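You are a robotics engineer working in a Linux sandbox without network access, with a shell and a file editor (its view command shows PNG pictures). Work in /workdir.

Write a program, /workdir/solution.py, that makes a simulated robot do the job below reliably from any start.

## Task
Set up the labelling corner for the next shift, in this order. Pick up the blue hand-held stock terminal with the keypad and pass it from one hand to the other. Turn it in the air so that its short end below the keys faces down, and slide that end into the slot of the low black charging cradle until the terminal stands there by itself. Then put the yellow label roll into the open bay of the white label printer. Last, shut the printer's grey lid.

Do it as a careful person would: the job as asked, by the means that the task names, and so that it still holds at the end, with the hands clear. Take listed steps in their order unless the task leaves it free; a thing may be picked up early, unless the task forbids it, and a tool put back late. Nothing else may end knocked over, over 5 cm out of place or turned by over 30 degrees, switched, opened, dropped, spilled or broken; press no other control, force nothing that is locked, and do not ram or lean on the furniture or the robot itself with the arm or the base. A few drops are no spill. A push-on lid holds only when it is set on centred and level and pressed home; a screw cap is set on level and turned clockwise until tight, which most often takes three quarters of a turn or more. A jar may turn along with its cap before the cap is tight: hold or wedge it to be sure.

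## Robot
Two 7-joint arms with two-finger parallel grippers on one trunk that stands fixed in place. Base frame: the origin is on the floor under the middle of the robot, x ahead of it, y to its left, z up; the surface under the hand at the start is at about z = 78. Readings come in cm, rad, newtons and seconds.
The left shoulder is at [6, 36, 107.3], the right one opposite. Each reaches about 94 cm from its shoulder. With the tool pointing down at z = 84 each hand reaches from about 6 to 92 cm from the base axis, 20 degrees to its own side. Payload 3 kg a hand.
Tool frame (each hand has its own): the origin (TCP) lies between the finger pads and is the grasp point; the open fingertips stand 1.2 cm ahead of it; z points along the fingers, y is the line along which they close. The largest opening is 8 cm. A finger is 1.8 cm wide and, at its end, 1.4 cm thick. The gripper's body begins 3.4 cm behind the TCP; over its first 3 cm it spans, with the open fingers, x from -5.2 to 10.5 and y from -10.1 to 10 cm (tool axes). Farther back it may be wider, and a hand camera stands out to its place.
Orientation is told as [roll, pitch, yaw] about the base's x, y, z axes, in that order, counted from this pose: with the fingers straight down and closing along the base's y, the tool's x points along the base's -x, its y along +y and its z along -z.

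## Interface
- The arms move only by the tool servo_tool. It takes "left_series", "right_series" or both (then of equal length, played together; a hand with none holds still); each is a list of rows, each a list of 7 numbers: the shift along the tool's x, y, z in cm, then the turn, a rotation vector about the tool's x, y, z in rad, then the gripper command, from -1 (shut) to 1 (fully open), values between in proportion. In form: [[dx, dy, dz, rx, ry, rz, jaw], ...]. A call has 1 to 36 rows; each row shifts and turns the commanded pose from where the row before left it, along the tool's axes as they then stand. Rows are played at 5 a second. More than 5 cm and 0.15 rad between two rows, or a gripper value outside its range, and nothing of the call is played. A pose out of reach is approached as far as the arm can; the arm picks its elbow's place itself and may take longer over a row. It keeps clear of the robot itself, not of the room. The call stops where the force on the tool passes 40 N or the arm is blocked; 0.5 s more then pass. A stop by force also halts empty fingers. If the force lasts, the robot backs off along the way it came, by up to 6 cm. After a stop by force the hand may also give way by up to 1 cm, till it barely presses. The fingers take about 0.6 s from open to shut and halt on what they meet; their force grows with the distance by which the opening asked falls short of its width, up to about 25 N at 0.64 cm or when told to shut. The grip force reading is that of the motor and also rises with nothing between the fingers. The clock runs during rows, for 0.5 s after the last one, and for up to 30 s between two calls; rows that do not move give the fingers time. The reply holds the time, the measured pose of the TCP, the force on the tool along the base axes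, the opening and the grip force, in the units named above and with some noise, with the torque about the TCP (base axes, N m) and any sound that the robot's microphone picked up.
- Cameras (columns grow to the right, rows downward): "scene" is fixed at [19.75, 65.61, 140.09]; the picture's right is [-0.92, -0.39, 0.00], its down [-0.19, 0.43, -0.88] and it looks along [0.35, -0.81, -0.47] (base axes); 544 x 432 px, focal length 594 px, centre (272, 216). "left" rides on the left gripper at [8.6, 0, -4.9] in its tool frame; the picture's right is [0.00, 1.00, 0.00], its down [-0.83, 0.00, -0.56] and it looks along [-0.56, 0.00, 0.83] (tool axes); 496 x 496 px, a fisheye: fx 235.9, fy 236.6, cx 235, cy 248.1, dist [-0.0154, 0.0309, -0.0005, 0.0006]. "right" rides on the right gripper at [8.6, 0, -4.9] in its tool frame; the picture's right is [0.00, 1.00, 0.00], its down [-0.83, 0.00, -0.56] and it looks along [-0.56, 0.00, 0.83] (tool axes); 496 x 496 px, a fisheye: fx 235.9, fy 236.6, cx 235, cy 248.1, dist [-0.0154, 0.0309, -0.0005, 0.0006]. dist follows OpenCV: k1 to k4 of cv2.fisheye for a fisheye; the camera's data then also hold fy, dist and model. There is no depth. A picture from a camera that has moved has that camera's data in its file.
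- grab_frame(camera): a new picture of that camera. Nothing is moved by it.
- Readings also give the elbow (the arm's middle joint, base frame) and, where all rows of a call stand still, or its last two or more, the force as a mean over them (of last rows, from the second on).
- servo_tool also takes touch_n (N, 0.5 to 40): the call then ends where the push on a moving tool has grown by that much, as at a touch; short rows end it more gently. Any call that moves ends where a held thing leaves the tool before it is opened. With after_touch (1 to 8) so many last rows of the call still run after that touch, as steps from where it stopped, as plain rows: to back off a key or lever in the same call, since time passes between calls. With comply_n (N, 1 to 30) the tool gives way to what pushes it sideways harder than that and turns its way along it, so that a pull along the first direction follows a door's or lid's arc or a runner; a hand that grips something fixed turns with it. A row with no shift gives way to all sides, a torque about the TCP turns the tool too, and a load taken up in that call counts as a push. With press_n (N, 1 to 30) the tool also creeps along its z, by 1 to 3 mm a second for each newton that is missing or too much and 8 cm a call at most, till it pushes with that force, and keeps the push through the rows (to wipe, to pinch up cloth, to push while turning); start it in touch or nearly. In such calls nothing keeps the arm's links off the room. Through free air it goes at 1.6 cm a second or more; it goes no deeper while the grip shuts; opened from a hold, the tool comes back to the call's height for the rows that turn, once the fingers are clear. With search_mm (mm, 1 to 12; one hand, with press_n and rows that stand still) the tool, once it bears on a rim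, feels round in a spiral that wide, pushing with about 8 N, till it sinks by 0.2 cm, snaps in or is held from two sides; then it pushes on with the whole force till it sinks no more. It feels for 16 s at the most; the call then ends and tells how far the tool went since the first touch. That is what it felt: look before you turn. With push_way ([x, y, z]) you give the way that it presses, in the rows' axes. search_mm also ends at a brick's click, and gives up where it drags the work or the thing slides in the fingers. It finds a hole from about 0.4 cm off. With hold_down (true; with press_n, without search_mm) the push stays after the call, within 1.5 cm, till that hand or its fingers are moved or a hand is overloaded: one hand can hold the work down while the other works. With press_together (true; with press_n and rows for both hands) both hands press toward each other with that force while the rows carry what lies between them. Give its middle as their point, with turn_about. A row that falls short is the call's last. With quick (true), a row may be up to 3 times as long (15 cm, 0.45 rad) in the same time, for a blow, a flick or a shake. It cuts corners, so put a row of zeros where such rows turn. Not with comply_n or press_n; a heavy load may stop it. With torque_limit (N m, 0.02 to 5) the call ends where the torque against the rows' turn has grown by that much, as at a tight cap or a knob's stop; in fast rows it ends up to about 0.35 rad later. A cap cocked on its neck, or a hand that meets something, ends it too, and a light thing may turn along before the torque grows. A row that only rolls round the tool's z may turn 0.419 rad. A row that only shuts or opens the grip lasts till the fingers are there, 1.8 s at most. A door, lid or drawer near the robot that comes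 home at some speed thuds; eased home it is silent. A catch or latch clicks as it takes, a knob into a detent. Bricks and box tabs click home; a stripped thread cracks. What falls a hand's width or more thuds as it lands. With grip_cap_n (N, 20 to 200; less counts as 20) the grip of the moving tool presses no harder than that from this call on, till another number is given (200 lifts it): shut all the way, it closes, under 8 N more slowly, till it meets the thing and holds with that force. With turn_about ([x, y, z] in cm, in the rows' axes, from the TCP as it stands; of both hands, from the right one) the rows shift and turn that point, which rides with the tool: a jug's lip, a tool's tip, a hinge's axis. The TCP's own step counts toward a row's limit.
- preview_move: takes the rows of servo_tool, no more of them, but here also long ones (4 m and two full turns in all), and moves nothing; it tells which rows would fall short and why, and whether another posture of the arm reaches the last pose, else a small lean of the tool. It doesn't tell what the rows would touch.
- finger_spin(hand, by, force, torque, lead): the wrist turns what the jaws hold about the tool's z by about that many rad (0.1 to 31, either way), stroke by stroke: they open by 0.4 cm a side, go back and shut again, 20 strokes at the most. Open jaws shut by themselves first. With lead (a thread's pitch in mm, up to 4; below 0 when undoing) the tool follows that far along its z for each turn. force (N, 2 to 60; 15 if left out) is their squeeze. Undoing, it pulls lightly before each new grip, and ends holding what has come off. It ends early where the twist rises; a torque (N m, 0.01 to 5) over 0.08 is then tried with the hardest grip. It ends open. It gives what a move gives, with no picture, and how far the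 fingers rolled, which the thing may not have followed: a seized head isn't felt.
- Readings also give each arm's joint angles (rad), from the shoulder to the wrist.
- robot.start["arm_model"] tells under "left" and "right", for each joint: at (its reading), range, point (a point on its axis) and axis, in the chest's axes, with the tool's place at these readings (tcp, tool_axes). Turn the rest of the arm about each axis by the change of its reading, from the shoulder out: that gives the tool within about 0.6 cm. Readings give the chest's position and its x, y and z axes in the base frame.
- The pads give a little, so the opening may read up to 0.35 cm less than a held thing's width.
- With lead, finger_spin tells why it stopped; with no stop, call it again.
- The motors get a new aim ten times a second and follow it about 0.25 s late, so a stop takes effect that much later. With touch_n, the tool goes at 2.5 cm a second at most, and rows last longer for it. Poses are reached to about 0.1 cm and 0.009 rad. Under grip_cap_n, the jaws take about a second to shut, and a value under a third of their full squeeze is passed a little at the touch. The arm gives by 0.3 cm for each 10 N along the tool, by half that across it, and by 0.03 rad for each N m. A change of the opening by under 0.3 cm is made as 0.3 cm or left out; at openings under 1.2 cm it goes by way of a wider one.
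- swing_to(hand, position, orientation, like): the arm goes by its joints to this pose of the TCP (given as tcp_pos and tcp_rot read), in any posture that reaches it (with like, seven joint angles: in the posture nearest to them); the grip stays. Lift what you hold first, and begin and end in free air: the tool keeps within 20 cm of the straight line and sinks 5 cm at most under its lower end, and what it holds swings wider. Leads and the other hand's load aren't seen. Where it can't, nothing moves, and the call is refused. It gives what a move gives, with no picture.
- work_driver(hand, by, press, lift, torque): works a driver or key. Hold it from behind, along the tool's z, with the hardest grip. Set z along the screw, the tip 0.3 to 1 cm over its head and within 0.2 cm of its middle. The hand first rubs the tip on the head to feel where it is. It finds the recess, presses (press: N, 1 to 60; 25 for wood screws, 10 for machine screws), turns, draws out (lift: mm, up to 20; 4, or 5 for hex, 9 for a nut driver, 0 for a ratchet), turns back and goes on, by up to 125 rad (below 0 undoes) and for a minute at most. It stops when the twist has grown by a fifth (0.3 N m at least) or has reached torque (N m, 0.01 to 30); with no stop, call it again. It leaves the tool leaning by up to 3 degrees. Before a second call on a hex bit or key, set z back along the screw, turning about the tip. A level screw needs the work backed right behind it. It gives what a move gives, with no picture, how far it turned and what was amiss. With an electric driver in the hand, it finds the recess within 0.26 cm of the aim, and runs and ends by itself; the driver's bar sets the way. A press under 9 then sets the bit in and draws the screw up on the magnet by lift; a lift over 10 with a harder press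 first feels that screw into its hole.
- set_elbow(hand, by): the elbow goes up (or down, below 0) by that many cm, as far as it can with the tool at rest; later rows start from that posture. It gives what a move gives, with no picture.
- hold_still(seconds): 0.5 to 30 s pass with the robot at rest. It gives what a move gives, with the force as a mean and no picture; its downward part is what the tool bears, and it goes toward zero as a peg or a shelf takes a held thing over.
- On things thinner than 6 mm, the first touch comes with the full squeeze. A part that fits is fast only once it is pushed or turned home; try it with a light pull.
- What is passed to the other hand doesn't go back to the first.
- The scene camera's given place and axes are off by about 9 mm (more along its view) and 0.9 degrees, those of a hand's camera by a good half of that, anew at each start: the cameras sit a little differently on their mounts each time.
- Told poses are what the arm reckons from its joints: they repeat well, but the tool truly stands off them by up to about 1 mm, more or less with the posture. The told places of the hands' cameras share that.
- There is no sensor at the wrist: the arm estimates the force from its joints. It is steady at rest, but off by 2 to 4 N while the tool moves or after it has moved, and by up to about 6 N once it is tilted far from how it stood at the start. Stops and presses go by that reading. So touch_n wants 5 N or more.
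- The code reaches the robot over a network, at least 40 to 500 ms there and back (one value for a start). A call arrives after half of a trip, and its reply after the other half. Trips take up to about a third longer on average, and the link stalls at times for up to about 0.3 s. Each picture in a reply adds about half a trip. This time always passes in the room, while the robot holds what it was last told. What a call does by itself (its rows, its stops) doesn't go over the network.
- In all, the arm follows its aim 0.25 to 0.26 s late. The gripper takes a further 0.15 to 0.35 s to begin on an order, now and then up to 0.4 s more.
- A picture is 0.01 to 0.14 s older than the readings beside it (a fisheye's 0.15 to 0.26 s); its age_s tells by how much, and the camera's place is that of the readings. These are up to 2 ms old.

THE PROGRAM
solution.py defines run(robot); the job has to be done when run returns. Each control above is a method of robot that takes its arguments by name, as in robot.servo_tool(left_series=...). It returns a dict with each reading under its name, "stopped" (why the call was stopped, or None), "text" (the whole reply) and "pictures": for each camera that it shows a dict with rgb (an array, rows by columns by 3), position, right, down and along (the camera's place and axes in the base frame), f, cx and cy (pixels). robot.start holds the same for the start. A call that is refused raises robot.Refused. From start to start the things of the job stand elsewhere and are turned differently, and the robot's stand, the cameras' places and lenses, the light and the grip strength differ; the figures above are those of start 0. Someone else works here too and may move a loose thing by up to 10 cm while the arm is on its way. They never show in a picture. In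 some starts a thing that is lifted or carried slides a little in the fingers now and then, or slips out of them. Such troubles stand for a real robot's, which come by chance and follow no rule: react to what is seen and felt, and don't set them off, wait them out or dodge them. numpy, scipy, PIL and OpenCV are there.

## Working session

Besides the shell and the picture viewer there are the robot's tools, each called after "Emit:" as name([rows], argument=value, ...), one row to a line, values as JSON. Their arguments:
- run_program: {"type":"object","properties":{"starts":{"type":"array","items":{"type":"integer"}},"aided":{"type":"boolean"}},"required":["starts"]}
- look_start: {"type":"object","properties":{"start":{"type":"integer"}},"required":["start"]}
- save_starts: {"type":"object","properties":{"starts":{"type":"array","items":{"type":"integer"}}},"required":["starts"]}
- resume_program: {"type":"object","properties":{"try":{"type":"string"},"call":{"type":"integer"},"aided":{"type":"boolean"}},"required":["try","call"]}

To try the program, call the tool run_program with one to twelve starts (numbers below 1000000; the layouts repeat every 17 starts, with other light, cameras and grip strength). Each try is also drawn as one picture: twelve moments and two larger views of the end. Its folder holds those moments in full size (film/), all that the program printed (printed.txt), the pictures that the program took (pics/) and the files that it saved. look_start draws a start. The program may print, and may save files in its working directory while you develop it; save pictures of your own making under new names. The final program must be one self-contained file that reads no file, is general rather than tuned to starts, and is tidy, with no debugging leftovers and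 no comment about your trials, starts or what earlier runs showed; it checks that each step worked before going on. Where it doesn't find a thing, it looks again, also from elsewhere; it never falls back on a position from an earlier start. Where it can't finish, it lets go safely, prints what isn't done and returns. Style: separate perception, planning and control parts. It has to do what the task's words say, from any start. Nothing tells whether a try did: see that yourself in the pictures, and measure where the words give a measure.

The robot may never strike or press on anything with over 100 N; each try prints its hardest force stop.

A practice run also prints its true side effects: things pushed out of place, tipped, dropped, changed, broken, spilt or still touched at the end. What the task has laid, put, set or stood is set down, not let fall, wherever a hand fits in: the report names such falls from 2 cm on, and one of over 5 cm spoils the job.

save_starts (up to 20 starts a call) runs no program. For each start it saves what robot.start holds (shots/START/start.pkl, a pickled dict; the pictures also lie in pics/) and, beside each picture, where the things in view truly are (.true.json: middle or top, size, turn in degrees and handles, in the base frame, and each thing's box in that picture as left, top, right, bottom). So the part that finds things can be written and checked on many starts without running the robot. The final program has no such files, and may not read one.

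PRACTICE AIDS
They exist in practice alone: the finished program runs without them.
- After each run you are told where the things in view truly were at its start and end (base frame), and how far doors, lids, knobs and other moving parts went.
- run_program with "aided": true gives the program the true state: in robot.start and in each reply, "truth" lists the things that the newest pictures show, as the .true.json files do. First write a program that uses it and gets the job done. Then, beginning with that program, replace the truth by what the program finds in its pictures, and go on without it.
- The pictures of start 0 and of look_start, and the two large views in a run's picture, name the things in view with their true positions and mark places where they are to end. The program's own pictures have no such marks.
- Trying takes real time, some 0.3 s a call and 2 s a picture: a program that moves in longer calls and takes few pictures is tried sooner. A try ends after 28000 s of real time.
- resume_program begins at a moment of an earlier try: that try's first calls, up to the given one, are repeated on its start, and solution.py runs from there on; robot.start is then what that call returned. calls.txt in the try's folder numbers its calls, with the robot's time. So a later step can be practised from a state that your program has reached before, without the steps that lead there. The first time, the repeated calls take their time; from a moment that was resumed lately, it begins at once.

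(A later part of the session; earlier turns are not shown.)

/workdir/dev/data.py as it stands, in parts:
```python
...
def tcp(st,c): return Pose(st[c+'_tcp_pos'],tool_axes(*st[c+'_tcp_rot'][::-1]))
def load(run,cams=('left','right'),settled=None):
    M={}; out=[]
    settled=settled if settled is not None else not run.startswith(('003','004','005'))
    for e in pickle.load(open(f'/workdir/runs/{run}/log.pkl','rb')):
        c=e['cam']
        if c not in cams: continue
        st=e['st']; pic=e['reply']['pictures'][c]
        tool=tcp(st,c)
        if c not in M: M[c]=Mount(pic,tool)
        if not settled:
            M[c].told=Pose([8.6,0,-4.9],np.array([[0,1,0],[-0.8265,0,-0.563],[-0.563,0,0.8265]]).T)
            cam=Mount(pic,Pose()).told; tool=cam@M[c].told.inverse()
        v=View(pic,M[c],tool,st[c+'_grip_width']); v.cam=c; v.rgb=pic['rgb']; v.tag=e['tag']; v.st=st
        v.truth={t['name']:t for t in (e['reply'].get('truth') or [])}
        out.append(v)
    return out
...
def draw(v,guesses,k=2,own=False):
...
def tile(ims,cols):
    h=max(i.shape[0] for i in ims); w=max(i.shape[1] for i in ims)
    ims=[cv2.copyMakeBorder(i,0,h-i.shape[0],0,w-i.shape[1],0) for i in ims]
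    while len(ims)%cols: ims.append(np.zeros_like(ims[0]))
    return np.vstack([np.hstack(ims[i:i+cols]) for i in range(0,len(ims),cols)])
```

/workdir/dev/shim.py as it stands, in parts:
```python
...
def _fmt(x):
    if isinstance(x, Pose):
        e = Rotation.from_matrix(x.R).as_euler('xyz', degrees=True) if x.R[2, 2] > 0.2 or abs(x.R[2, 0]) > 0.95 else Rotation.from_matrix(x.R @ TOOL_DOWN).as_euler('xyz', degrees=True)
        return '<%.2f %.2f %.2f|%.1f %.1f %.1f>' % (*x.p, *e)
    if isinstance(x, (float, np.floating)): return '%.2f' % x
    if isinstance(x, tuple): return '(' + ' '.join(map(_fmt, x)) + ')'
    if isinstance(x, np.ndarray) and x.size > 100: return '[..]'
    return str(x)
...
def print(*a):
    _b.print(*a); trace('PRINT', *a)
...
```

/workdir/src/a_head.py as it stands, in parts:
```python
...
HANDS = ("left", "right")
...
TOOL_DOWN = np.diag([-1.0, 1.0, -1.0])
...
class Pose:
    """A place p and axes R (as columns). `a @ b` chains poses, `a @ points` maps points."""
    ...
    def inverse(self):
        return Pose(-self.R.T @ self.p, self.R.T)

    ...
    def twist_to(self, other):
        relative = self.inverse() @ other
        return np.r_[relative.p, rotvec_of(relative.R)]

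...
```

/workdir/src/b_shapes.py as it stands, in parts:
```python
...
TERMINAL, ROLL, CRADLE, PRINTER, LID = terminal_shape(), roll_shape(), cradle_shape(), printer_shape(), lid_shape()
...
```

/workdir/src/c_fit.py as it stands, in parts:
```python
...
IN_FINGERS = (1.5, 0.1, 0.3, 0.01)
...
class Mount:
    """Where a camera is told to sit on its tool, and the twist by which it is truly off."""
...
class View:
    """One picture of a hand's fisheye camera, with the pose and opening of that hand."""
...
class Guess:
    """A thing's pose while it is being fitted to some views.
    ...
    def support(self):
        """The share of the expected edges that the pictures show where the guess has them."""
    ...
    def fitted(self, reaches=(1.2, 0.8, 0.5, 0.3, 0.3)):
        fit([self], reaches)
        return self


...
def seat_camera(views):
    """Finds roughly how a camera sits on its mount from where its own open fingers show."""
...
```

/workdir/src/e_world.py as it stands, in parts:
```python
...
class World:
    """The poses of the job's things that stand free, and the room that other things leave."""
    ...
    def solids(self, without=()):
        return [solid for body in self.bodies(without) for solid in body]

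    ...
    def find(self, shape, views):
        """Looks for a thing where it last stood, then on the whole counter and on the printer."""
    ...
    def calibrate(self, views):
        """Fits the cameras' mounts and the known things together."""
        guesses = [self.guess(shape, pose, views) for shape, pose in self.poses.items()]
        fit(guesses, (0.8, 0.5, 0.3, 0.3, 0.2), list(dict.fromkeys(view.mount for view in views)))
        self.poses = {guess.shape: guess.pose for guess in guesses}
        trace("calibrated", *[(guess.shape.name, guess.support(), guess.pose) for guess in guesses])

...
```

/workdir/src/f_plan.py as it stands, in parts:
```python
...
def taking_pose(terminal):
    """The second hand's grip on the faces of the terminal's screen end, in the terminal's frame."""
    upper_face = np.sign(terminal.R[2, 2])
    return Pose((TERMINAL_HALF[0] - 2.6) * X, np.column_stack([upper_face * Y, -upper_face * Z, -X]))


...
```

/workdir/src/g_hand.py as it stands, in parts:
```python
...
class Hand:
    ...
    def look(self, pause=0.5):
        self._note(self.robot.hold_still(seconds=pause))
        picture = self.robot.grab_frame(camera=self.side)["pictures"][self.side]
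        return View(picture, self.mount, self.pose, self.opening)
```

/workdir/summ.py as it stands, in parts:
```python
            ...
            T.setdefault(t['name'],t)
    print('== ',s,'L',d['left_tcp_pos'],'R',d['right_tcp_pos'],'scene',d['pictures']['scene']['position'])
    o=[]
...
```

Emit:
run_program(starts=[13,15,2,5], aided=true)

```text
start 13: the program ran to its end; ended at 162 s after 110 calls; force stops 0; side effects: none; picture: runs/007_start13/film.png
truly, at the start (base frame, cm): stock terminal middle [49.8, 8.0, 79.2], turned -90.0 degrees; charging cradle well top [80.0, 20.0, 79.8], turned -90.0 degrees; label roll middle [63.0, -26.3, 81.1], turned 20.0 degrees; printer roll bay top [74.8, 4.0, 79.4], turned -90.0 degrees; printer lid middle [81.3, 4.0, 92.9], turned to 100.0 degrees (shut 0.0, open 100.0); price checker middle [76.0, -20.0, 88.0], turned -90.0 degrees; price checker power key middle [72.2, -17.2, 81.2], slid to -0.0 (shut 0.0, open 0.2); price checker clear key middle [72.2, -22.8, 81.2], slid to -0.0 (shut 0.0, open 0.2); print key middle [65.2, 0.0, 87.0], slid to -0.0 (shut 0.0, open 0.2); rubber stamp middle [50.0, -25.0, 81.9], turned -90.0 degrees; dome cap middle [62.0, -44.3, 86.1], turned 88.0 degrees; printer power key middle [65.2, 8.0, 87.0], slid to -0.0 (shut 0.0, open 0.2); dome cap middle [72.7, -48.5, 91.1], turned -87.0 degrees; kids wash bottle middle [69.5, -44.5, 86.1], turned 88.0 degrees; kids wash bottle middle [65.2, -48.9, 90.8], turned -87.0 degrees; label printer middle [69.5, 4.0, 82.9], turned -90.0 degrees
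truly, at the end (base frame, cm): stock terminal middle [80.1, 19.9, 87.5], turned -90.0 degrees; charging cradle well top [80.0, 20.0, 79.8], turned -90.0 degrees; label roll middle [74.1, 4.2, 82.5], turned 5.0 degrees; printer lid middle [81.3, 4.0, 92.9], turned to 100.0 degrees (shut 0.0, open 100.0); rubber stamp middle [50.0, -25.0, 81.9], turned -90.0 degrees; dome cap middle [62.0, -44.3, 86.1], turned 88.0 degrees; kids wash bottle middle [65.2, -48.9, 90.8], turned -87.0 degrees; kids wash bottle middle [66.7, -46.1, 81.2], turned -100.0 degrees; kids wash bottle middle [69.5, -44.5, 86.1], turned 88.0 degrees; dome cap middle [72.7, -48.5, 91.1], turned -87.0 degrees; printer power key middle [65.2, 8.0, 87.0], slid to -0.0 (shut 0.0, open 0.2); kids wash bottle middle [64.9, -59.7, 91.4], turned -100.0 degrees; kids wash bottle middle [67.6, -53.5, 86.3], turned -84.0 degrees; price checker clear key middle [72.2, -22.8, 81.2], slid to -0.0 (shut 0.0, open 0.2); print key middle [65.2, 0.0, 87.0], slid to -0.0 (shut 0.0, open 0.2); price checker middle [76.0, -20.0, 88.0], turned -90.0 degrees
truly, parts that move: printer lid turns from 0 (shut) to 100 (open) degrees: 100 at the start, 100 to 100 on the way, 100 at the end; price checker power key slides from 0 (shut) to 2 (open) mm: -0 at the start, -0 to -0 on the way, -0 at the end; price checker clear key slides from 0 (shut) to 2 (open) mm: -0 at the start, -0 to -0 on the way, -0 at the end; print key slides from 0 (shut) to 2 (open) mm: -0 at the start, -0 to -0 on the way, -0 at the end; printer power key slides from 0 (shut) to 2 (open) mm: -0 at the start, -0 to -0 on the way, -0 at the end; terminal one key slides from 0 (shut) to 2 (open) mm: -0 at the start, -0 to -0 on the way, -0 at the end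; terminal four key slides from 0 (shut) to 2 (open) mm: -0 at the start, -0 to -0 on the way, -0 at the end; terminal seven key slides from 0 (shut) to 2 (open) mm: -0 at the start, -0 to -0 on the way, -0 at the end
Stopped because the lid is out of reach. Not done: shutting the lid.

start 15: the program ran to its end; ended at 132 s after 88 calls; force stops 1, the hardest at 40 N; side effects: terminal is still touched; picture: runs/007_start15/film.png
truly, at the start (base frame, cm): stock terminal middle [49.8, 8.0, 79.2], turned -90.0 degrees; charging cradle well top [80.0, 20.0, 79.8], turned -90.0 degrees; label roll middle [64.2, -19.0, 81.1], turned -66.0 degrees; printer roll bay top [74.8, 4.0, 79.4], turned -90.0 degrees; printer lid middle [81.3, 4.0, 92.9], turned to 100.0 degrees (shut 0.0, open 100.0); kids wash bottle middle [65.2, -48.9, 90.8], turned -87.0 degrees; price checker middle [76.0, -20.0, 88.0], turned -90.0 degrees; dome cap middle [62.0, -44.3, 86.1], turned 88.0 degrees; rubber stamp middle [50.0, -25.0, 81.9], turned -90.0 degrees; printer power key middle [65.2, 8.0, 87.0], slid to -0.0 (shut 0.0, open 0.2); dome cap middle [72.7, -48.5, 91.1], turned -87.0 degrees; price checker clear key middle [72.2, -22.8, 81.2], slid to -0.0 (shut 0.0, open 0.2); kids wash bottle middle [69.5, -44.5, 86.1], turned 88.0 degrees; print key middle [65.2, 0.0, 87.0], slid to -0.0 (shut 0.0, open 0.2); price checker power key middle [72.2, -17.2, 81.2], slid to -0.0 (shut 0.0, open 0.2); terminal one key middle [50.6, 9.8, 80.4], slid to -0.0 (shut 0.0, open 0.2)
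truly, at the end (base frame, cm): stock terminal middle [48.3, 5.8, 85.8], turned -14.0 degrees; charging cradle well top [79.8, 20.3, 79.8], turned -93.0 degrees; label roll middle [64.2, -19.0, 81.1], turned -66.0 degrees; printer roll bay top [76.2, 0.6, 79.4], turned -104.0 degrees; printer lid middle [82.5, -1.0, 92.9], turned to 99.9 degrees (shut 0.0, open 100.0); terminal one key middle [46.2, 5.1, 86.6], slid to -0.0 (shut 0.0, open 0.2); terminal four key middle [46.3, 5.2, 85.1], slid to -0.0 (shut 0.0, open 0.2); terminal seven key middle [46.3, 5.3, 83.6], slid to -0.0 (shut 0.0, open 0.2); terminal clear key middle [46.3, 5.4, 82.1], slid to -0.0 (shut 0.0, open 0.2); print key middle [65.9, -1.0, 87.0], slid to -0.0 (shut 0.0, open 0.2); printer power key middle [67.9, 6.8, 87.0], slid to -0.0 (shut 0.0, open 0.2); label printer middle [71.1, 1.8, 82.9], turned -104.0 degrees; left bench drawer middle [44.7, -6.6, 63.7], slid to 0.0 (shut 0.0, open 38.0); rubber stamp middle [50.0, -25.0, 81.9], turned -90.0 degrees; price checker power key middle [72.2, -17.2, 81.2], slid to -0.0 (shut 0.0, open 0.2); dome cap middle [62.0, -44.3, 86.1], turned 88.0 degrees
truly, parts that move: printer lid turns from 0 (shut) to 100 (open) degrees: 100 at the start, 94.9 to 100 on the way, 99.9 at the end; printer power key slides from 0 (shut) to 2 (open) mm: -0 at the start, -0 to -0 on the way, -0 at the end; price checker clear key slides from 0 (shut) to 2 (open) mm: -0 at the start, -0 to -0 on the way, -0 at the end; print key slides from 0 (shut) to 2 (open) mm: -0 at the start, -0 to -0 on the way, -0 at the end; price checker power key slides from 0 (shut) to 2 (open) mm: -0 at the start, -0 to -0 on the way, -0 at the end; terminal one key slides from 0 (shut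) to 2 (open) mm: -0 at the start, -0 to -0 on the way, -0 at the end; terminal four key slides from 0 (shut) to 2 (open) mm: -0 at the start, -0 to -0 on the way, -0 at the end; terminal seven key slides from 0 (shut) to 2 (open) mm: -0 at the start, -0 to -0 on the way, -0 at the end
The terminal didn't go down into the slot; lining it up again.
The terminal didn't go down into the slot; lining it up again.
Setback: the left hand didn't get where it should; trying again.
Stopped because the left hand can't bring the terminal to the cradle. Not done: docking the terminal, loading the roll, shutting the lid.

start 2: the program ran to its end; ended at 163 s after 117 calls; force stops 0; side effects: none; picture: runs/007_start2/film.png
truly, at the start (base frame, cm): stock terminal middle [44.8, 3.0, 79.2], turned -90.0 degrees; charging cradle well top [75.0, 15.0, 79.8], turned -90.0 degrees; label roll middle [24.7, -9.0, 81.1], turned -15.0 degrees; printer roll bay top [69.7, -1.0, 79.4], turned -90.0 degrees; printer lid middle [76.3, -1.0, 92.9], turned to 100.0 degrees (shut 0.0, open 100.0); price checker middle [71.0, -25.0, 88.0], turned -90.0 degrees; printer power key middle [60.2, 3.0, 87.0], slid to -0.0 (shut 0.0, open 0.2); price checker clear key middle [67.2, -27.8, 81.2], slid to -0.0 (shut 0.0, open 0.2); price checker power key middle [67.2, -22.2, 81.2], slid to -0.0 (shut 0.0, open 0.2); dome cap middle [67.7, -53.5, 91.1], turned -87.0 degrees; print key middle [60.2, -5.0, 87.0], slid to -0.0 (shut 0.0, open 0.2); kids wash bottle middle [60.2, -53.9, 90.8], turned -87.0 degrees; charging cradle middle [75.0, 15.0, 81.8], turned -90.0 degrees; dome cap middle [57.0, -49.3, 86.1], turned 88.0 degrees; kids wash bottle middle [64.5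, -49.5, 86.1], turned 88.0 degrees; rubber stamp middle [45.0, -30.0, 81.9], turned -90.0 degrees
truly, at the end (base frame, cm): stock terminal middle [74.9, 14.9, 87.5], turned -90.0 degrees; charging cradle well top [75.0, 15.0, 79.8], turned -90.0 degrees; printer lid middle [69.7, -1.0, 87.4], turned to -0.0 degrees (shut 0.0, open 100.0); rubber stamp middle [45.0, -30.0, 81.9], turned -90.0 degrees; dome cap middle [57.0, -49.3, 86.1], turned 88.0 degrees; kids wash bottle middle [60.2, -53.9, 90.8], turned -87.0 degrees; print key middle [60.2, -5.0, 87.0], slid to -0.0 (shut 0.0, open 0.2); price checker middle [71.0, -25.0, 88.0], turned -90.0 degrees; price checker clear key middle [67.2, -27.8, 81.2], slid to -0.0 (shut 0.0, open 0.2); price checker power key middle [67.2, -22.2, 81.2], slid to -0.0 (shut 0.0, open 0.2); kids wash bottle middle [64.5, -49.5, 86.1], turned 88.0 degrees; dome cap middle [67.7, -53.5, 91.1], turned -87.0 degrees; kids wash bottle middle [61.7, -51.1, 81.2], turned -100.0 degrees; terminal one key middle [73.7, 16.7, 88.4], slid to -0.0 (shut 0.0, open 0.2); terminal two key middle [73.7, 14.9, 88.4], slid to -0.0 (shut 0.0, open 0.2); terminal four key middle [73.7, 16.7, 86.9], slid to -0.0 (shut 0.0, open 0.2)
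truly, parts that move: printer lid turns from 0 (shut) to 100 (open) degrees: 100 at the start, -0 to 100 on the way, -0 at the end; printer power key slides from 0 (shut) to 2 (open) mm: -0 at the start, -0 to -0 on the way, -0 at the end; price checker clear key slides from 0 (shut) to 2 (open) mm: -0 at the start, -0 to -0 on the way, -0 at the end; price checker power key slides from 0 (shut) to 2 (open) mm: -0 at the start, -0 to -0 on the way, -0 at the end; print key slides from 0 (shut) to 2 (open) mm: -0 at the start, -0 to -0 on the way, -0 at the end; terminal one key slides from 0 (shut) to 2 (open) mm: -0 at the start, -0 to -0 on the way, -0 at the end; terminal four key slides from 0 (shut) to 2 (open) mm: -0 at the start, -0 to -0 on the way, -0 at the end; terminal seven key slides from 0 (shut) to 2 (open) mm: -0 at the start, -0 to -0 on the way, -0 at the end
Done: the terminal stands in its cradle, the roll is in the printer and the lid is shut.

start 5: the program ran to its end; ended at 180 s after 120 calls; force stops 0; side effects: none; picture: runs/007_start5/film.png
truly, at the start (base frame, cm): stock terminal middle [44.7, 3.0, 79.2], turned -90.0 degrees; charging cradle well top [75.0, 15.0, 79.8], turned -90.0 degrees; label roll middle [29.4, 4.6, 81.1], turned 9.0 degrees; printer roll bay top [69.8, -1.0, 79.4], turned -90.0 degrees; printer lid middle [76.3, -1.0, 92.9], turned to 100.0 degrees (shut 0.0, open 100.0); price checker middle [71.0, -25.0, 88.0], turned -90.0 degrees; printer power key middle [60.2, 3.0, 87.0], slid to -0.0 (shut 0.0, open 0.2); kids wash bottle middle [60.2, -53.9, 90.8], turned -87.0 degrees; price checker clear key middle [67.2, -27.8, 81.2], slid to -0.0 (shut 0.0, open 0.2); dome cap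 middle [67.7, -53.5, 91.1], turned -87.0 degrees; dome cap middle [57.0, -49.3, 86.1], turned 88.0 degrees; price checker power key middle [67.2, -22.2, 81.2], slid to -0.0 (shut 0.0, open 0.2); print key middle [60.2, -5.0, 87.0], slid to -0.0 (shut 0.0, open 0.2); terminal one key middle [45.6, 4.8, 80.4], slid to -0.0 (shut 0.0, open 0.2); terminal four key middle [44.1, 4.8, 80.4], slid to -0.0 (shut 0.0, open 0.2); kids wash bottle middle [64.5, -49.5, 86.1], turned 88.0 degrees
truly, at the end (base frame, cm): stock terminal middle [75.0, 14.9, 87.5], turned -91.0 degrees; charging cradle well top [75.0, 15.0, 79.8], turned -90.0 degrees; printer lid middle [69.7, -1.0, 87.4], turned to -0.0 degrees (shut 0.0, open 100.0); rubber stamp middle [45.0, -30.0, 81.9], turned -90.0 degrees; dome cap middle [57.0, -49.3, 86.1], turned 88.0 degrees; kids wash bottle middle [60.2, -53.9, 90.8], turned -87.0 degrees; print key middle [60.2, -5.0, 87.0], slid to -0.0 (shut 0.0, open 0.2); price checker middle [71.0, -25.0, 88.0], turned -90.0 degrees; price checker clear key middle [67.2, -27.8, 81.2], slid to -0.0 (shut 0.0, open 0.2); price checker power key middle [67.2, -22.2, 81.2], slid to -0.0 (shut 0.0, open 0.2); kids wash bottle middle [64.5, -49.5, 86.1], turned 88.0 degrees; dome cap middle [67.7, -53.5, 91.1], turned -87.0 degrees; kids wash bottle middle [61.7, -51.1, 81.2], turned -100.0 degrees; terminal one key middle [73.8, 16.7, 88.4], slid to -0.0 (shut 0.0, open 0.2); terminal two key middle [73.8, 14.9, 88.4], slid to -0.0 (shut 0.0, open 0.2); terminal four key middle [73.8, 16.7, 86.9], slid to -0.0 (shut 0.0, open 0.2)
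truly, parts that move: printer lid turns from 0 (shut) to 100 (open) degrees: 100 at the start, -0 to 100 on the way, -0 at the end; printer power key slides from 0 (shut) to 2 (open) mm: -0 at the start, -0 to -0 on the way, -0 at the end; price checker clear key slides from 0 (shut) to 2 (open) mm: -0 at the start, -0 to -0 on the way, -0 at the end; price checker power key slides from 0 (shut) to 2 (open) mm: -0 at the start, -0 to -0 on the way, -0 at the end; print key slides from 0 (shut) to 2 (open) mm: -0 at the start, -0 to -0 on the way, -0 at the end; terminal one key slides from 0 (shut) to 2 (open) mm: -0 at the start, -0 to -0 on the way, -0 at the end; terminal four key slides from 0 (shut) to 2 (open) mm: -0 at the start, -0 to -0 on the way, -0 at the end; terminal seven key slides from 0 (shut) to 2 (open) mm: -0 at the start, -0 to -0 on the way, -0 at the end
Done: the terminal stands in its cradle, the roll is in the printer and the lid is shut.
```

```bash
cd /workdir && cut -c1-250 runs/007_start15/trace.txt | grep -v -e seed -e 'TRUE label' | sed -n '/calibrated/,$p' | tail -n +2 | sed -n '/play right 10/,$p' | head -90
```

```text
#54 t84 play right 10 <42.00 -28.00 112.00|0.0 0.0 20.0>  err [-0.02 -0.03  0.02] w 7.99 F [0.9 0.8 0.4]  
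#55 t85    TRUE stock terminal [42.0, 0.1, 93.8] 0.00 65
#56 t85    TRUE stock terminal [42.0, 0.1, 93.8] 0.00 65
#56 t85 in hand terminal 0.80 [ 0.47 -3.93  0.35  0.01  0.01 -0.06]
#57 t85    TRUE stock terminal [42.0, 0.1, 93.8] 0.00 65
#57 t85 preview left <80.21 24.14 92.29|0.2 -3.6 -90.6> ok
#58 t91    TRUE stock terminal [58.3, 23.8, 93.5] -91.00 4
#58 t91 play left 25 <58.21 24.15 98.78|0.2 -3.6 -90.6>  err [ 0.01 -0.01  0.05] w 2.41 F [ 0.1  2.3 -1.1]  
#59 t92    TRUE stock terminal [58.3, 23.7, 93.5] -91.00 4
#60 t92    TRUE stock terminal [58.3, 23.7, 93.5] -91.00 4
#60 t92 in hand terminal 0.79 [ 0.41  0.36  0.04  0.   -0.    0.03]
#60 t92 cradle 0.85 <80.06 19.90 78.00|-0.0 -0.0 0.4>
#61 t95    TRUE stock terminal [74.9, 23.4, 91.2] -90.00 1
#61 t95 play left 8 <74.86 23.52 96.50|0.1 -1.7 -90.3>  err [-0.01  0.02  0.01] w 2.41 F [-0.6  0.3 -0.2]  
#62 t96    TRUE stock terminal [74.9, 23.4, 91.2] -90.00 1
#63 t96    TRUE stock terminal [74.9, 23.4, 91.2] -90.00 1
#63 t96 in hand terminal 0.78 [ 0.22 -0.22  0.01  0.   -0.    0.02]
#63 t96 cradle 0.66 <80.03 19.99 78.00|-0.0 -0.0 -0.1>
#64 t99    TRUE stock terminal [79.3, 23.8, 91.2] -90.00 0
#64 t99 play left 6 <79.28 23.79 96.36|-0.1 -0.6 -90.7>  err [0.   0.07 0.08] w 2.41 F [-2.7  0.   1.2]  
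#65 t100    TRUE stock terminal [79.3, 23.8, 91.2] -90.00 0
#66 t100    TRUE stock terminal [79.3, 23.8, 91.2] -90.00 0
#66 t100 in hand terminal 0.80 [ 0.19  0.44  0.02  0.   -0.    0.03]
#66 t100 cradle 0.66 <80.01 19.98 78.00|-0.0 -0.0 -0.3>
#67 t102    TRUE stock terminal [80.3, 23.3, 91.1] -91.00 2
#67 t102 play left 14 <80.40 23.19 90.98|-0.1 1.4 -91.0> {'touch_n': 8.0} err [-0.1  -0.08  5.43] w 2.41 F [-1.5  1.7 -1.7] stopped in row 5 (left hand): the force on the tool changed by as much as w 
#68 t103    TRUE stock terminal [80.4, 23.3, 91.2] -91.00 2
#69 t103    TRUE stock terminal [80.4, 23.3, 91.2] -91.00 2
#69 t103 in hand terminal 0.79 [ 0.22  0.12  0.01  0.    0.   -0.01]
#69 t103 PRINT The terminal didn't go down into the slot; lining it up again.
#70 t105    TRUE stock terminal [80.4, 23.3, 91.5] -91.00 2
#70 t105 play left 1 <80.42 23.16 96.78|-0.3 1.6 -91.1>  err [ 0.    0.01 -0.04] w 2.41 F [-1.6  1.9 -1.8]  
#71 t106    TRUE stock terminal [74.9, 23.3, 90.9] -91.00 2
#71 t106 play left 3 <74.90 23.22 96.28|-0.1 1.4 -91.0>  err [-0.01 -0.03 -0.06] w 2.41 F [ 0.4  0.6 -2.9]  
#72 t107    TRUE stock terminal [74.9, 23.3, 90.9] -91.00 2
#73 t107    TRUE stock terminal [74.9, 23.3, 90.9] -91.00 2
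#73 t107 in hand terminal 0.82 [-0.08 -0.13 -0.   -0.   -0.    0.01]
#73 t107 cradle 0.66 <80.13 20.04 78.00|-0.0 -0.0 -1.2>
#74 t110    TRUE stock terminal [79.1, 23.5, 90.9] -92.00 3
#74 t110 play left 6 <79.47 23.28 96.13|-0.0 1.3 -91.9>  err [-0.1   0.08  0.07] w 2.45 F [-2.6  1.8 -2.6]  
#75 t111    TRUE stock terminal [79.2, 23.5, 90.8] -92.00 3
#76 t111    TRUE stock terminal [79.2, 23.5, 90.8] -92.00 3
#76 t111 in hand terminal 0.78 [0.21 0.26 0.04 0.   0.01 0.05]
#76 t111 cradle 0.24 <79.92 20.71 78.00|-0.0 -0.0 7.5>
#76 t111 follow cradle 0.33 <79.64 21.04 78.00|-0.0 -0.0 2.1>
#77 t119    TRUE stock terminal [79.3, 13.0, 91.7] -86.00 38
#77 t119 play left 36 <79.53 5.45 96.13|-0.3 2.0 -84.2> {'touch_n': 8.0} err [0.07 3.9  0.09] w 2.41 F [ 0.4  2.3 -1.6] stopped in row 30 (left hand): the force on the tool changed by as much as  
#78 t120    TRUE stock terminal [79.4, 13.0, 91.6] -86.00 38
#79 t120    TRUE stock terminal [79.4, 13.0, 91.6] -86.00 38
#79 t120 in hand terminal 0.92 [ 0.51  0.35 -0.06  0.01 -0.02 -0.69]
#79 t120 PRINT The terminal didn't go down into the slot; lining it up again.
#80 t122    TRUE stock terminal [79.3, 12.9, 91.8] -86.00 38
#80 t122 play left 1 <79.65 9.33 96.57|-0.1 1.6 -85.6>  err [-0.09 -0.06 -0.16] w 2.41 F [ 0.5  3.7 -4.2]  
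#81 t123    TRUE stock terminal [78.6, 7.5, 91.9] -83.00 38
#81 t123 play left 25 <75.03 -44.70 96.07|0.6 3.9 -64.4>  err [ 4.02 48.57  0.39] w 2.41 F [ 0.7  1.3 -1.9]  
#82 t124    TRUE stock terminal [78.5, 7.3, 91.9] -83.00 39
#82 t124 play left 23 <75.03 -44.70 96.07|0.6 3.9 -64.4>  err [ 3.83 48.35  0.43] w 2.41 F [ 2.2  4.1 -2. ]  
#82 t124 PRINT Setback: the left hand didn't get where it should; trying again.
#83 t125    TRUE stock terminal [78.5, 7.3, 91.9] -83.00 39
#84 t125    TRUE stock terminal [78.5, 7.3, 91.9] -83.00 39
#84 t125 in hand terminal 0.91 [ 0.01 -0.06 -0.   -0.   -0.   -0.03]
#85 t125    TRUE stock terminal [78.5, 7.3, 91.9] -83.00 39
#85 t125 preview left <79.32 -40.97 88.55|0.1 -37.5 -64.6> left hand would fall short: row 2, 3, 4, 5, 6 (row 2: the arm is stretched; short by 15.7 cm and 0.209 rad; no clear posture reaches the last pose from here)
#86 t125    TRUE stock terminal [78.5, 7.3, 91.9] -83.00 39
#86 t125 preview left <82.38 -48.85 88.55|0.1 -37.5 115.4> left hand would fall short: row 1, 2, 3, 4, 5, 6, 7 (row 1: the arm is stretched; short by 14.8 cm and 0.646 rad; no clear posture reaches the last pose from here)
#86 t125 PRINT Stopped because the left hand can't bring the terminal to the cradle. Not done: docking the terminal, loading the roll, shutting the lid.
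#87 t128    TRUE stock terminal [78.3, 7.3, 93.6] -83.00 39
#87 t128 play left 28 <42.00 6.00 89.74|0.1 -37.5 -0.0>  err [36.68 -2.34  8.44] w 2.41 F [ 0.6 -0.8 -3.5]  
#88 t132    TRUE stock terminal [48.3, 5.8, 85.8] -14.00 5
#88 t132 play left 18 <42.00 6.00 89.74|0.1 -37.5 -0.0>  err [ 6.36 -0.75  2.51] w 2.41 F [ 0.1  1.4 -0.4] stopped in row 17 (left hand): the force on the tool passed its limit at 40 
```

View /workdir/runs/007_start15/film.png

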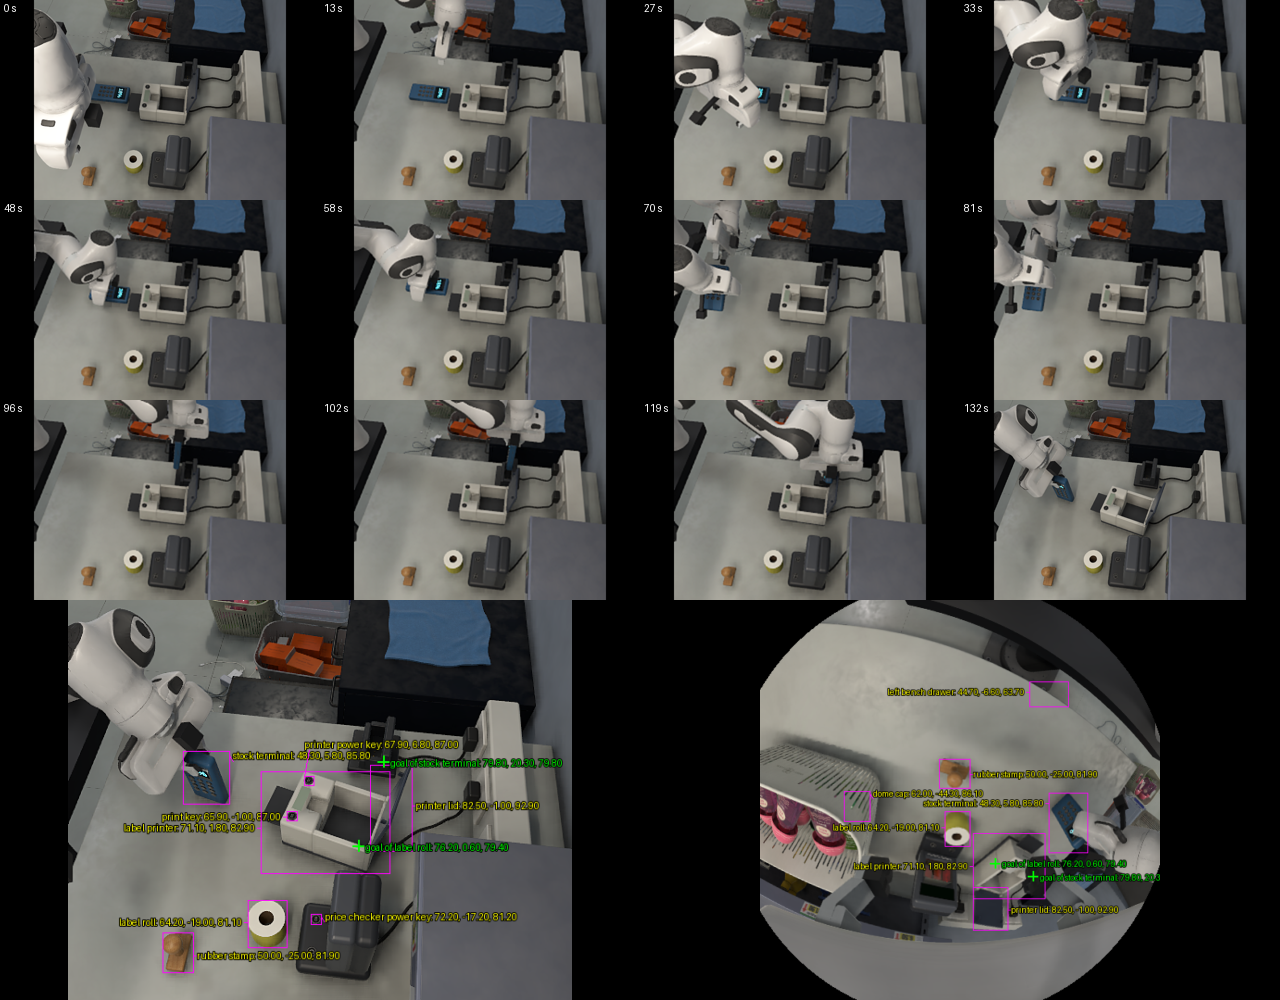

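```bash
cd /workdir && cat > dev/runs.py <<'EOF'
exec(open('/workdir/dev/data.py').read())
VERB=[False]
def _fmt(x):
    if isinstance(x, Pose):
        e = Rotation.from_matrix(x.R).as_euler('xyz', degrees=True) if x.R[2, 2] > 0.2 or abs(x.R[2, 0]) > 0.95 else Rotation.from_matrix(x.R @ TOOL_DOWN).as_euler('xyz', degrees=True)
        return '<%.2f %.2f %.2f|%.1f %.1f %.1f>' % (*x.p, *e)
    if isinstance(x, (float, np.floating)): return '%.2f' % x
    if isinstance(x, tuple): return '(' + ' '.join(map(_fmt, x)) + ')'
    if isinstance(x, np.ndarray) and x.size > 100: return '[..]'
    return str(x)
def P(*a): print(*map(_fmt,a))
def trace(*a):
    if VERB[0]: P(*a)
def load_calls(run, calibrate=True):
    """views by call number (as in trace), and a calibrated World"""
    log=pickle.load(open(f'/workdir/runs/{run}/calls.pkl','rb'))
    st=log[0][2]; M={c:Mount(st['pictures'][c],tcp(st,c)) for c in HANDS}
    V={}; n=0; last=st
    for name,kw,r in log[1:]:
        if isinstance(r,str): continue
        n+=1
        if name=='grab_frame':
            c=kw['camera']
            if c=='scene': continue
            pic=r['pictures'][c]; v=View(pic,M[c],tcp(last,c),last[c+'_grip_width']); v.cam=c; v.rgb=pic['rgb']; v.st=last; v.n=n
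            v.truth={t['name']:t for t in (r.get('truth') or [])}
            V[n]=v
        elif 'left_tcp_pos' in r: last=r
    w=World(); ov=list(V.values())[:7]
    if calibrate:
        for c in HANDS: seat_camera([v for v in ov if v.cam==c])
        for sh in (PRINTER,CRADLE,TERMINAL,ROLL): w.find(sh,ov)
        w.calibrate(ov)
    return V,w
EOF
cat > /tmp/a.py <<'EOF'
exec(open('/workdir/dev/runs.py').read())
V,w=load_calls('007_start15')
print(list(V)); 
for c in HANDS: print([v for v in V.values() if v.cam==c][0].mount.error*[1,1,1,57,57,57])
held=taking_pose(Pose()).inverse()
ims=[]
for n in (56,66):
    v=V[n]
    g=Guess(TERMINAL,v.tool@held,[v],v.tool.R[:,1],IN_FINGERS,w.solids([TERMINAL])).fitted((1.0,0.6,0.4,0.3,0.2))
    P(n,g.support(),held.twist_to(v.tool.inverse()@g.pose))
    ims.append(draw(v,[g],k=1.4))
cv2.imwrite('/tmp/o.png',tile(ims,2))
print(V[56].truth['stock terminal'])
EOF
python /tmp/a.py
```

```text
[4, 7, 10, 14, 17, 20, 23, 27, 30, 35, 42, 45, 48, 56, 60, 63, 66, 69, 73, 76, 79, 84]
[-0.61  0.3   0.46  0.06 -0.09 -0.29]
[-0.54  0.07 -0.27  0.36 -0.31 -0.35]
56 0.66 [ 0.09 -0.    0.03 -0.   -0.   -0.  ]
66 0.67 [ 0.17  0.06  0.06 -0.   -0.   -0.  ]
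{'name': 'stock terminal', 'centre': [42.0, 0.1, 93.8], 'size': [7.0, 2.4, 15.5], 'yaw': 0.0, 'tilt': 65, 'foot_top_z': [89.5, 98.2]}
```

View /tmp/o.png

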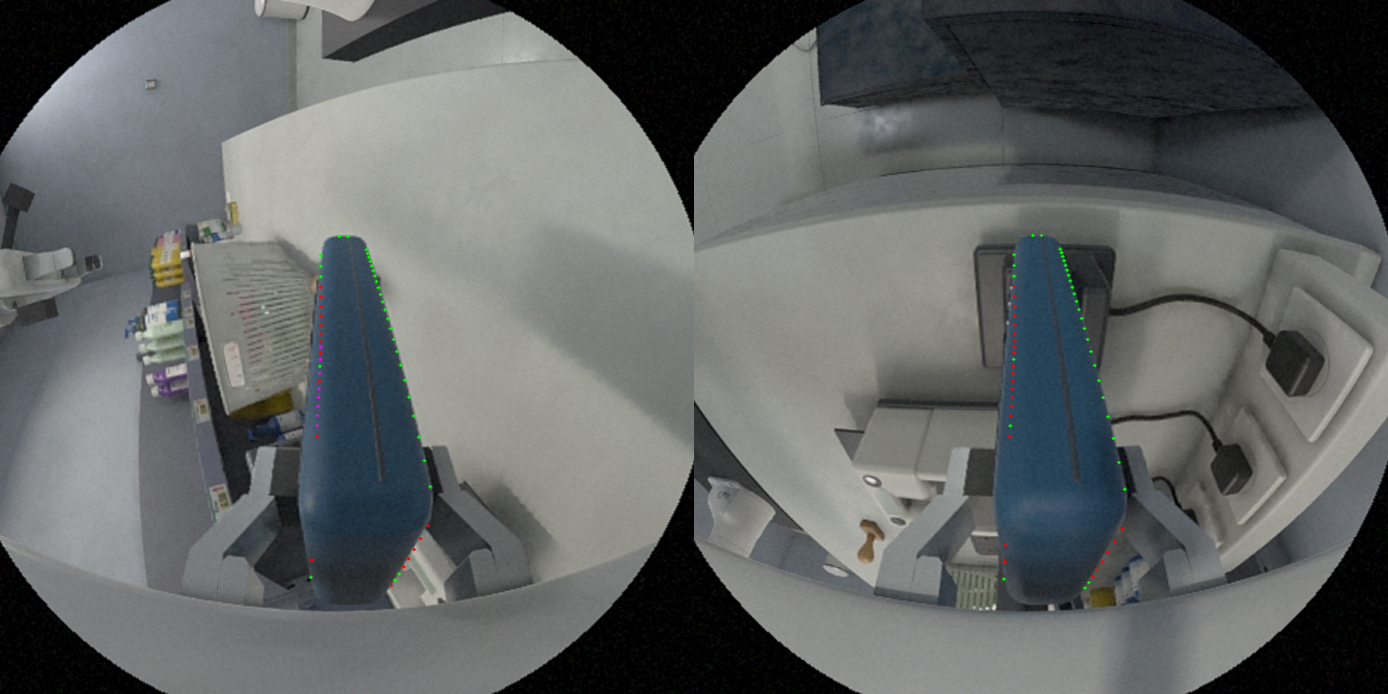

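```bash
cd /workdir && cut -c1-330 runs/007_start13/trace.txt | grep -v -e TRUE -e seed | tail -22; for r in 13 2 5; do echo == $r; grep -e 'in hand' -e 'follow' -e 'cradle 0' -e 'docked?' -e 'in bay' -e ' lid ' runs/007_start$r/trace.txt | grep -v -e seed -e calibrated | cut -c1-100 | awk '{$2=""; print}' | sed 's/|.*>//; s/  */ /g' | tr '\n' ';'; echo; done; grep 'seed cradle' runs/007_start15/trace.txt | tail -10
```

```text
#89 t127 play right 3 <63.00 -26.23 89.62|0.1 -0.1 14.9>  err [-0.03 -0.05 -0.04] w 6.17 F [-0.4  0.3 -2.3]  
#90 t127 preview right <74.34 4.16 84.90|-0.0 -0.1 -0.2> ok
#91 t130 play right 8 <62.97 -26.28 94.28|0.1 0.0 14.9>  err [0.04 0.04 0.02] w 6.17 F [-1.   0.9 -0.8]  
#92 t134 play right 19 <56.34 4.23 94.28|-0.0 -0.1 -0.2>  err [-0.06  0.02  0.  ] w 6.17 F [-0.4  0.7 -0.6]  
#93 t136 play right 9 <74.34 4.16 94.30|-0.0 -0.1 -0.2>  err [ 0.08 -0.1   0.12] w 6.17 F [-0.7  0.8 -1.3]  
#95 t138 in hand label roll 0.89 [-0.03 -0.    0.01 -0.    0.   -0.  ]
#95 t138 follow printer 0.87 <74.78 3.97 77.98|-0.0 -0.1 -0.1>
#96 t139 play right 1 <74.33 3.97 94.30|-0.0 -0.1 -0.1>  err [-0.03  0.02  0.05] w 6.17 F [-0.9  0.2 -1.1]  
#97 t142 play right 9 <74.33 3.97 87.90|-0.0 -0.1 -0.1> {'touch_n': 8.0} err [-0.05  0.01 -0.13] w 6.17 F [-0.9  1.1 -0.2]  
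#98 t145 play right 13 <74.33 3.97 84.60|-0.0 -0.1 -0.1> {'touch_n': 6.0} err [ 0.05 -0.01  1.36] w 6.17 F [-0.8 -0.6  1.1] stopped in row 10 (right hand): the force on the tool changed by as much as 
#99 t146 play right 2 <74.38 3.96 86.26|0.0 0.3 -0.4>  err [-0.08  0.02 -0.01] w 6.17 F [-0.5  0.  -1.5]  
#100 t148 play right 4 <74.30 3.98 86.25|-0.1 0.3 -0.5>  err [0.02 0.06 0.08] w 6.65 F [-0.4  0.7  2.8]  
#101 t151 play right 10 <74.32 4.04 94.30|0.5 0.3 -0.3>  err [ 0.    0.05 -0.03] w 6.67 F [-1.   0.2 -0.5]  
#102 t152 play right 4 <74.76 3.98 96.98|-0.0 -0.1 -0.1>  err [-0.01 -0.03  0.06] w 6.67 F [-0.8 -0.1 -0.1]  
#104 t154 in bay? 0.70 <-0.65 0.26 4.50|-0.0 -0.0 0.0>
#105 t156 play right 4 <74.77 3.94 97.01|-0.2 -0.4 0.1>  err [ 0.   -0.01  0.01] w 0.00 F [-0.7  0.1 -0.2]  
#106 t156 preview right <70.45 3.98 91.87|-0.0 -3.6 -0.1> right hand would fall short: row 1, 2, 3, 4 (row 1: the arm is stretched; short by 3.5 cm and 0.0 rad; another posture of the arm reaches the last pose)
#107 t156 preview right <70.44 3.69 91.87|-0.0 -4.3 2.0> right hand would fall short: row 1 (row 1: the arm is stretched; short by 3.5 cm and 0.0 rad; another posture of the arm reaches the last pose)
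#108 t156 preview right <70.41 3.55 91.86|-0.0 -5.5 2.8> right hand would fall short: row 1 (row 1: the arm is stretched; short by 3.5 cm and 0.0 rad; another posture of the arm reaches the last pose)
#109 t156 preview right <70.39 3.55 91.86|-0.0 -6.5 3.5> right hand would fall short: row 1 (row 1: the arm is stretched; short by 3.5 cm and 0.0 rad; another posture of the arm reaches the last pose)
#109 t156 PRINT Stopped because the lid is out of reach. Not done: shutting the lid.
#110 t162 play right 15 <42.00 -28.00 112.00|0.0 0.0 20.0>  err [0.04 0.17 0.06] w 0.00 F [-0.7  0.2 -0.1]  
== 13
#27 follow terminal 0.97 <49.78 7.98 79.21;#27 follow label roll 0.98 <63.18 -26.63 81.12;#30 follow terminal 0.97 <49.83 8.02 79.21;#35 in hand terminal 0.90 [-0.12 0.06 0.21 -0. -0. -0. ];#42 in hand terminal 0.91 [ 0.13 0.01 -0.15 0. 0.01 -0. ];#45 in hand terminal 0.90 [ 0. -0. 0. -0. -0. -0.];#48 in hand terminal 0.91 [-0. -0. -0. -0. 0. -0.];#56 in hand terminal 0.97 [-0.07 -0.04 0.02 0. -0.01 0.01];#60 in hand terminal 1.00 [-0.06 -0.05 -0.01 -0. -0. -0. ];#60 cradle 0.83 <79.98 19.92 77.97;#63 in hand terminal 0.96 [ 0.06 0.01 0.02 0. 0. -0. ];#63 cradle 0.67 <80.05 19.92 77.97;#66 in hand terminal 0.97 [ 0.07 0. 0.01 -0. 0. -0.02];#66 cradle 0.77 <80.07 19.92 77.97;#69 in hand terminal 1.00 [-0.1 0.16 0.01 -0. 0. -0.02];#75 docked? 0.99 [-0.03 -0. -0.04 0.01 0. -0. ];#80 follow label roll 0.80 <62.99 -26.29 81.12;#80 follow printer 0.89 <74.81 4.16 77.96;#83 follow label roll 0.83 <63.01 -26.27 81.13;#88 in hand label roll 0.86 [-0.05 0.04 0.06 -0. -0. 0. ];#95 in hand label roll 0.89 [-0.03 -0. 0.01 -0. 0. -0. ];#95 follow printer 0.87 <74.78 3.97 77.98;#104 in bay? 0.70 <-0.65 0.26 4.50;#109 PRINT Stopped because the lid is out of reach. Not done: shutting the lid.;
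== 2
#27 follow terminal 0.99 <44.72 2.94 79.15;#30 follow terminal 1.00 <44.77 2.97 79.16;#35 in hand terminal 0.83 [-0.33 0.07 0.2 -0. 0.02 0. ];#42 in hand terminal 0.92 [ 0.2 -0. -0.1 -0. -0.01 0. ];#45 in hand terminal 0.94 [ 0. 0. -0. -0. 0. 0.];#48 in hand terminal 0.93 [-0. 0. -0. -0. -0. 0.];#56 in hand terminal 0.90 [ 0.28 -0.17 -0.04 -0. 0. 0. ];#60 in hand terminal 1.00 [-0.01 0.01 -0.01 -0. -0. -0. ];#60 cradle 0.89 <75.07 14.89 77.92;#63 in hand terminal 1.00 [-0. -0.01 0. -0. 0. -0. ];#63 cradle 0.78 <75.10 14.92 77.92;#66 in hand terminal 0.95 [-0.05 0.04 0.01 -0. 0. -0. ];#66 cradle 0.81 <75.06 14.96 77.93;#69 in hand terminal 0.93 [-0.01 0.02 0.03 0. 0.01 0.01];#75 docked? 0.99 [ 0.05 -0.1 0.17 -0. 0. -0. ];#80 follow label roll 0.73 <24.67 -9.04 81.09;#80 follow printer 0.93 <70.11 -1.37 77.90;#83 follow label roll 0.70 <24.71 -9.04 81.10;#88 in hand label roll 0.84 [ 0.02 0.07 0.02 0. -0.01 0. ];#95 in hand label roll 0.79 [-0.06 0. 0.04 -0. 0. 0. ];#95 follow printer 0.83 <69.67 -1.04 77.92;#104 in bay? 0.70 <-0.43 -0.10 4.50;#116 lid 1.50 [0.39 0.47 0.25 0.15 0.13 0.28 0.46 0.38 0.35 0.16 0.41 0.34 0.48 0.64 0.22 0.11;#116 PRINT Done: the terminal stands in its cradle, the roll is in the printer and the lid is s;
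== 5
#27 follow terminal 1.00 <44.82 3.03 79.21;#27 follow label roll 0.72 <29.44 4.62 81.11;#30 follow terminal 1.00 <44.82 3.03 79.22;#35 in hand terminal 0.89 [-0.22 0. 0.16 -0. 0.01 -0. ];#42 in hand terminal 0.78 [ 0.13 0.01 -0.03 0. -0.01 0. ];#45 in hand terminal 0.87 [-0. -0. -0.01 0. 0. -0. ];#48 in hand terminal 0.88 [ 0. -0. -0. 0. -0. -0.];#56 in hand terminal 0.91 [-0.06 -0.04 0.04 0. -0. -0.01];#60 in hand terminal 0.99 [-0.13 0.01 -0.01 0. 0. 0.01];#60 cradle 0.85 <74.93 15.05 77.97;#63 in hand terminal 1.00 [ 0.04 0.02 -0. 0. -0. -0. ];#63 cradle 0.68 <74.94 15.01 77.97;#66 in hand terminal 0.98 [-0. 0.03 0.01 -0. 0. -0.01];#66 cradle 0.77 <74.92 14.90 77.97;#69 in hand terminal 0.99 [-0.01 -0.02 0.02 -0. 0. 0. ];#75 docked? 1.00 [ 0.03 -0. 0.04 -0. 0. -0. ];#81 follow label roll 0.72 <29.42 4.60 81.11;#81 follow printer 0.95 <69.99 -0.95 77.97;#84 follow label roll 0.74 <29.44 4.62 81.11;#89 in hand label roll 0.84 [-0.1 0.01 0.08 0. 0.01 0. ];#96 in hand label roll 0.78 [-0.04 0. 0.03 -0. 0. 0. ];#96 follow printer 0.81 <69.79 -1.01 77.98;#105 in bay? 0.70 <-0.74 -0.01 4.50;#119 lid 1.50 [0.57 0.48 0.2 0.16 0.1 0.4 0.14 0.35 0.29 0.15 0.52 0.47 0.55 0.31 0.42 0.09;#119 PRINT Done: the terminal stands in its cradle, the roll is in the printer and the lid is s;
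#23 t33 seed cradle 0.45 0.15 <73.99 38.13 78.00|-0.0 0.0 -89.3>
#23 t33 seed cradle 0.45 0.16 <70.81 39.66 78.00|-0.0 0.0 -91.5>
#23 t33 seed cradle 0.45 0.13 <65.43 39.36 78.00|0.0 0.0 -88.7>
#23 t33 seed cradle 0.44 0.26 <79.56 18.11 78.01|-0.0 0.0 36.4>
#76 t111 seed cradle 0.60 0.24 <89.03 34.22 78.00|-0.0 0.0 91.9>
#76 t111 seed cradle 0.59 0.24 <92.26 34.41 78.00|0.0 -0.0 -179.5>
#76 t111 seed cradle 0.51 0.44 <83.40 -42.93 78.00|-0.0 0.0 126.6>
#76 t111 seed cradle 0.50 0.32 <84.04 -40.62 78.00|0.0 0.0 135.7>
#76 t111 seed cradle 0.50 0.56 <80.85 -44.91 78.00|0.0 -0.0 26.6>
#76 t111 seed cradle 0.49 0.18 <91.09 35.06 78.00|0.0 -0.0 -127.1>
```

```bash
cd /workdir && ls runs; cut -c1-170 runs/007_start13/trace.txt | grep -v -e seed -e 'TRUE label' | sed -n '/^#3[2-9] /p'; for d in runs/00[2-5]_start13; do echo $d; grep -n -i -e 'left the tool' -e slip $d/printed.txt $d/calls.txt | head -3 | cut -c1-250; done; python - <<'EOF'
import pickle,numpy as np
st=pickle.load(open('/workdir/shots/0/start.pkl','rb'))
m=st['arm_model']['right']
print(m.keys() if isinstance(m,dict) else type(m))
print(m)
EOF
```

```text
002_start0
003_start0
004_start0
005_start1
005_start11
005_start13
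005_start14
005_start2
005_start7
006_start0
007_start13
007_start15
007_start2
007_start5
#32 t48    TRUE stock terminal [49.8, 8.0, 79.2] -90.00 90
#32 t48 play right 4 <48.63 8.02 79.71|0.0 8.0 -0.2> {'touch_n': 8.0} err [-0.05  0.06 -0.01] w 7.99 F [-1.7  0.3  0.6]  
#33 t50    TRUE stock terminal [49.8, 8.1, 79.2] -90.00 90
#33 t50 play right 4 <48.58 8.08 79.70|0.1 8.0 -0.1>  err [-0.01  0.    0.01] w 7.01 F [-1.7  0.3  0. ]  
#34 t51    TRUE stock terminal [49.8, 8.1, 79.2] -90.00 90
#35 t51    TRUE stock terminal [49.8, 8.1, 79.2] -90.00 90
#35 t51 in hand terminal 0.90 [-0.12  0.06  0.21 -0.   -0.   -0.  ]
#36 t53    TRUE stock terminal [49.8, 8.1, 85.2] -90.00 90
#36 t53 play right 3 <48.57 8.07 85.70|0.1 7.9 -0.1>  err [ 0.09 -0.03 -0.06] w 7.01 F [-1.6  1.3 -2.8]  
#37 t55    TRUE stock terminal [49.8, 8.1, 85.2] -90.00 90
#37 t55 play left 4 <43.88 35.95 111.98|0.0 -0.2 -20.0>  err [-0.03 -0.03  0.01] w 5.40 F [ 0.   0.2 -0.7]  
#38 t55    TRUE stock terminal [49.8, 8.1, 85.2] -90.00 90
#38 t55 preview right <42.06 -1.10 93.81|0.0 -16.8 90.1> ok
#39 t59    TRUE stock terminal [42.0, 0.3, 93.9] 0.00 65
#39 t59 play right 17 <42.06 -1.10 93.81|0.0 -16.8 90.1>  err [-0.05  0.06  0.07] w 7.01 F [-0.8 -1.1 -2.3]  
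runs/005_start13
dict_keys(['at', 'range', 'point', 'axis', 'slides', 'tcp', 'tool_axes'])
{'at': [0.10071, -0.429, 0.11694, 2.16438, 0.04957, 1.40394, 0.19897], 'range': [[-2.86234, 2.86234], [-1.72788, 1.72788], [-2.86234, 2.86234], [0.10472, 3.03687], [-2.86234, 2.86234], [-0.57596, 3.12414], [-3.64774, 2.07694]], 'point': [[6.0, -36.0, 0.0], [6.0, -36.0, 0.0], [-7.08, -37.32, 28.74], [0.24, -35.62, 32.14], [38.62, -27.46, 33.89], [38.62, -27.46, 33.89], [47.24, -25.72, 23.19]], 'axis': [[0.0, 0.0, 1.0], [-0.1006, 0.9949, 0.0], [-0.4139, -0.0418, 0.9094], [-0.2054, 0.9775, -0.0485], [0.9666, 0.1949, -0.1662], [-0.1976, 0.9803, 0.0003], [-0.0002, 0.0003, -1.0]], 'slides': [False, False, False, False, False, False, False], 'tcp': [47.24, -25.72, 13.19], 'tool_axes': [[-1.0, 0.0001, 0.0002], [0.0001, 1.0, 0.0003], [-0.0002, 0.0003, -1.0]]}
```

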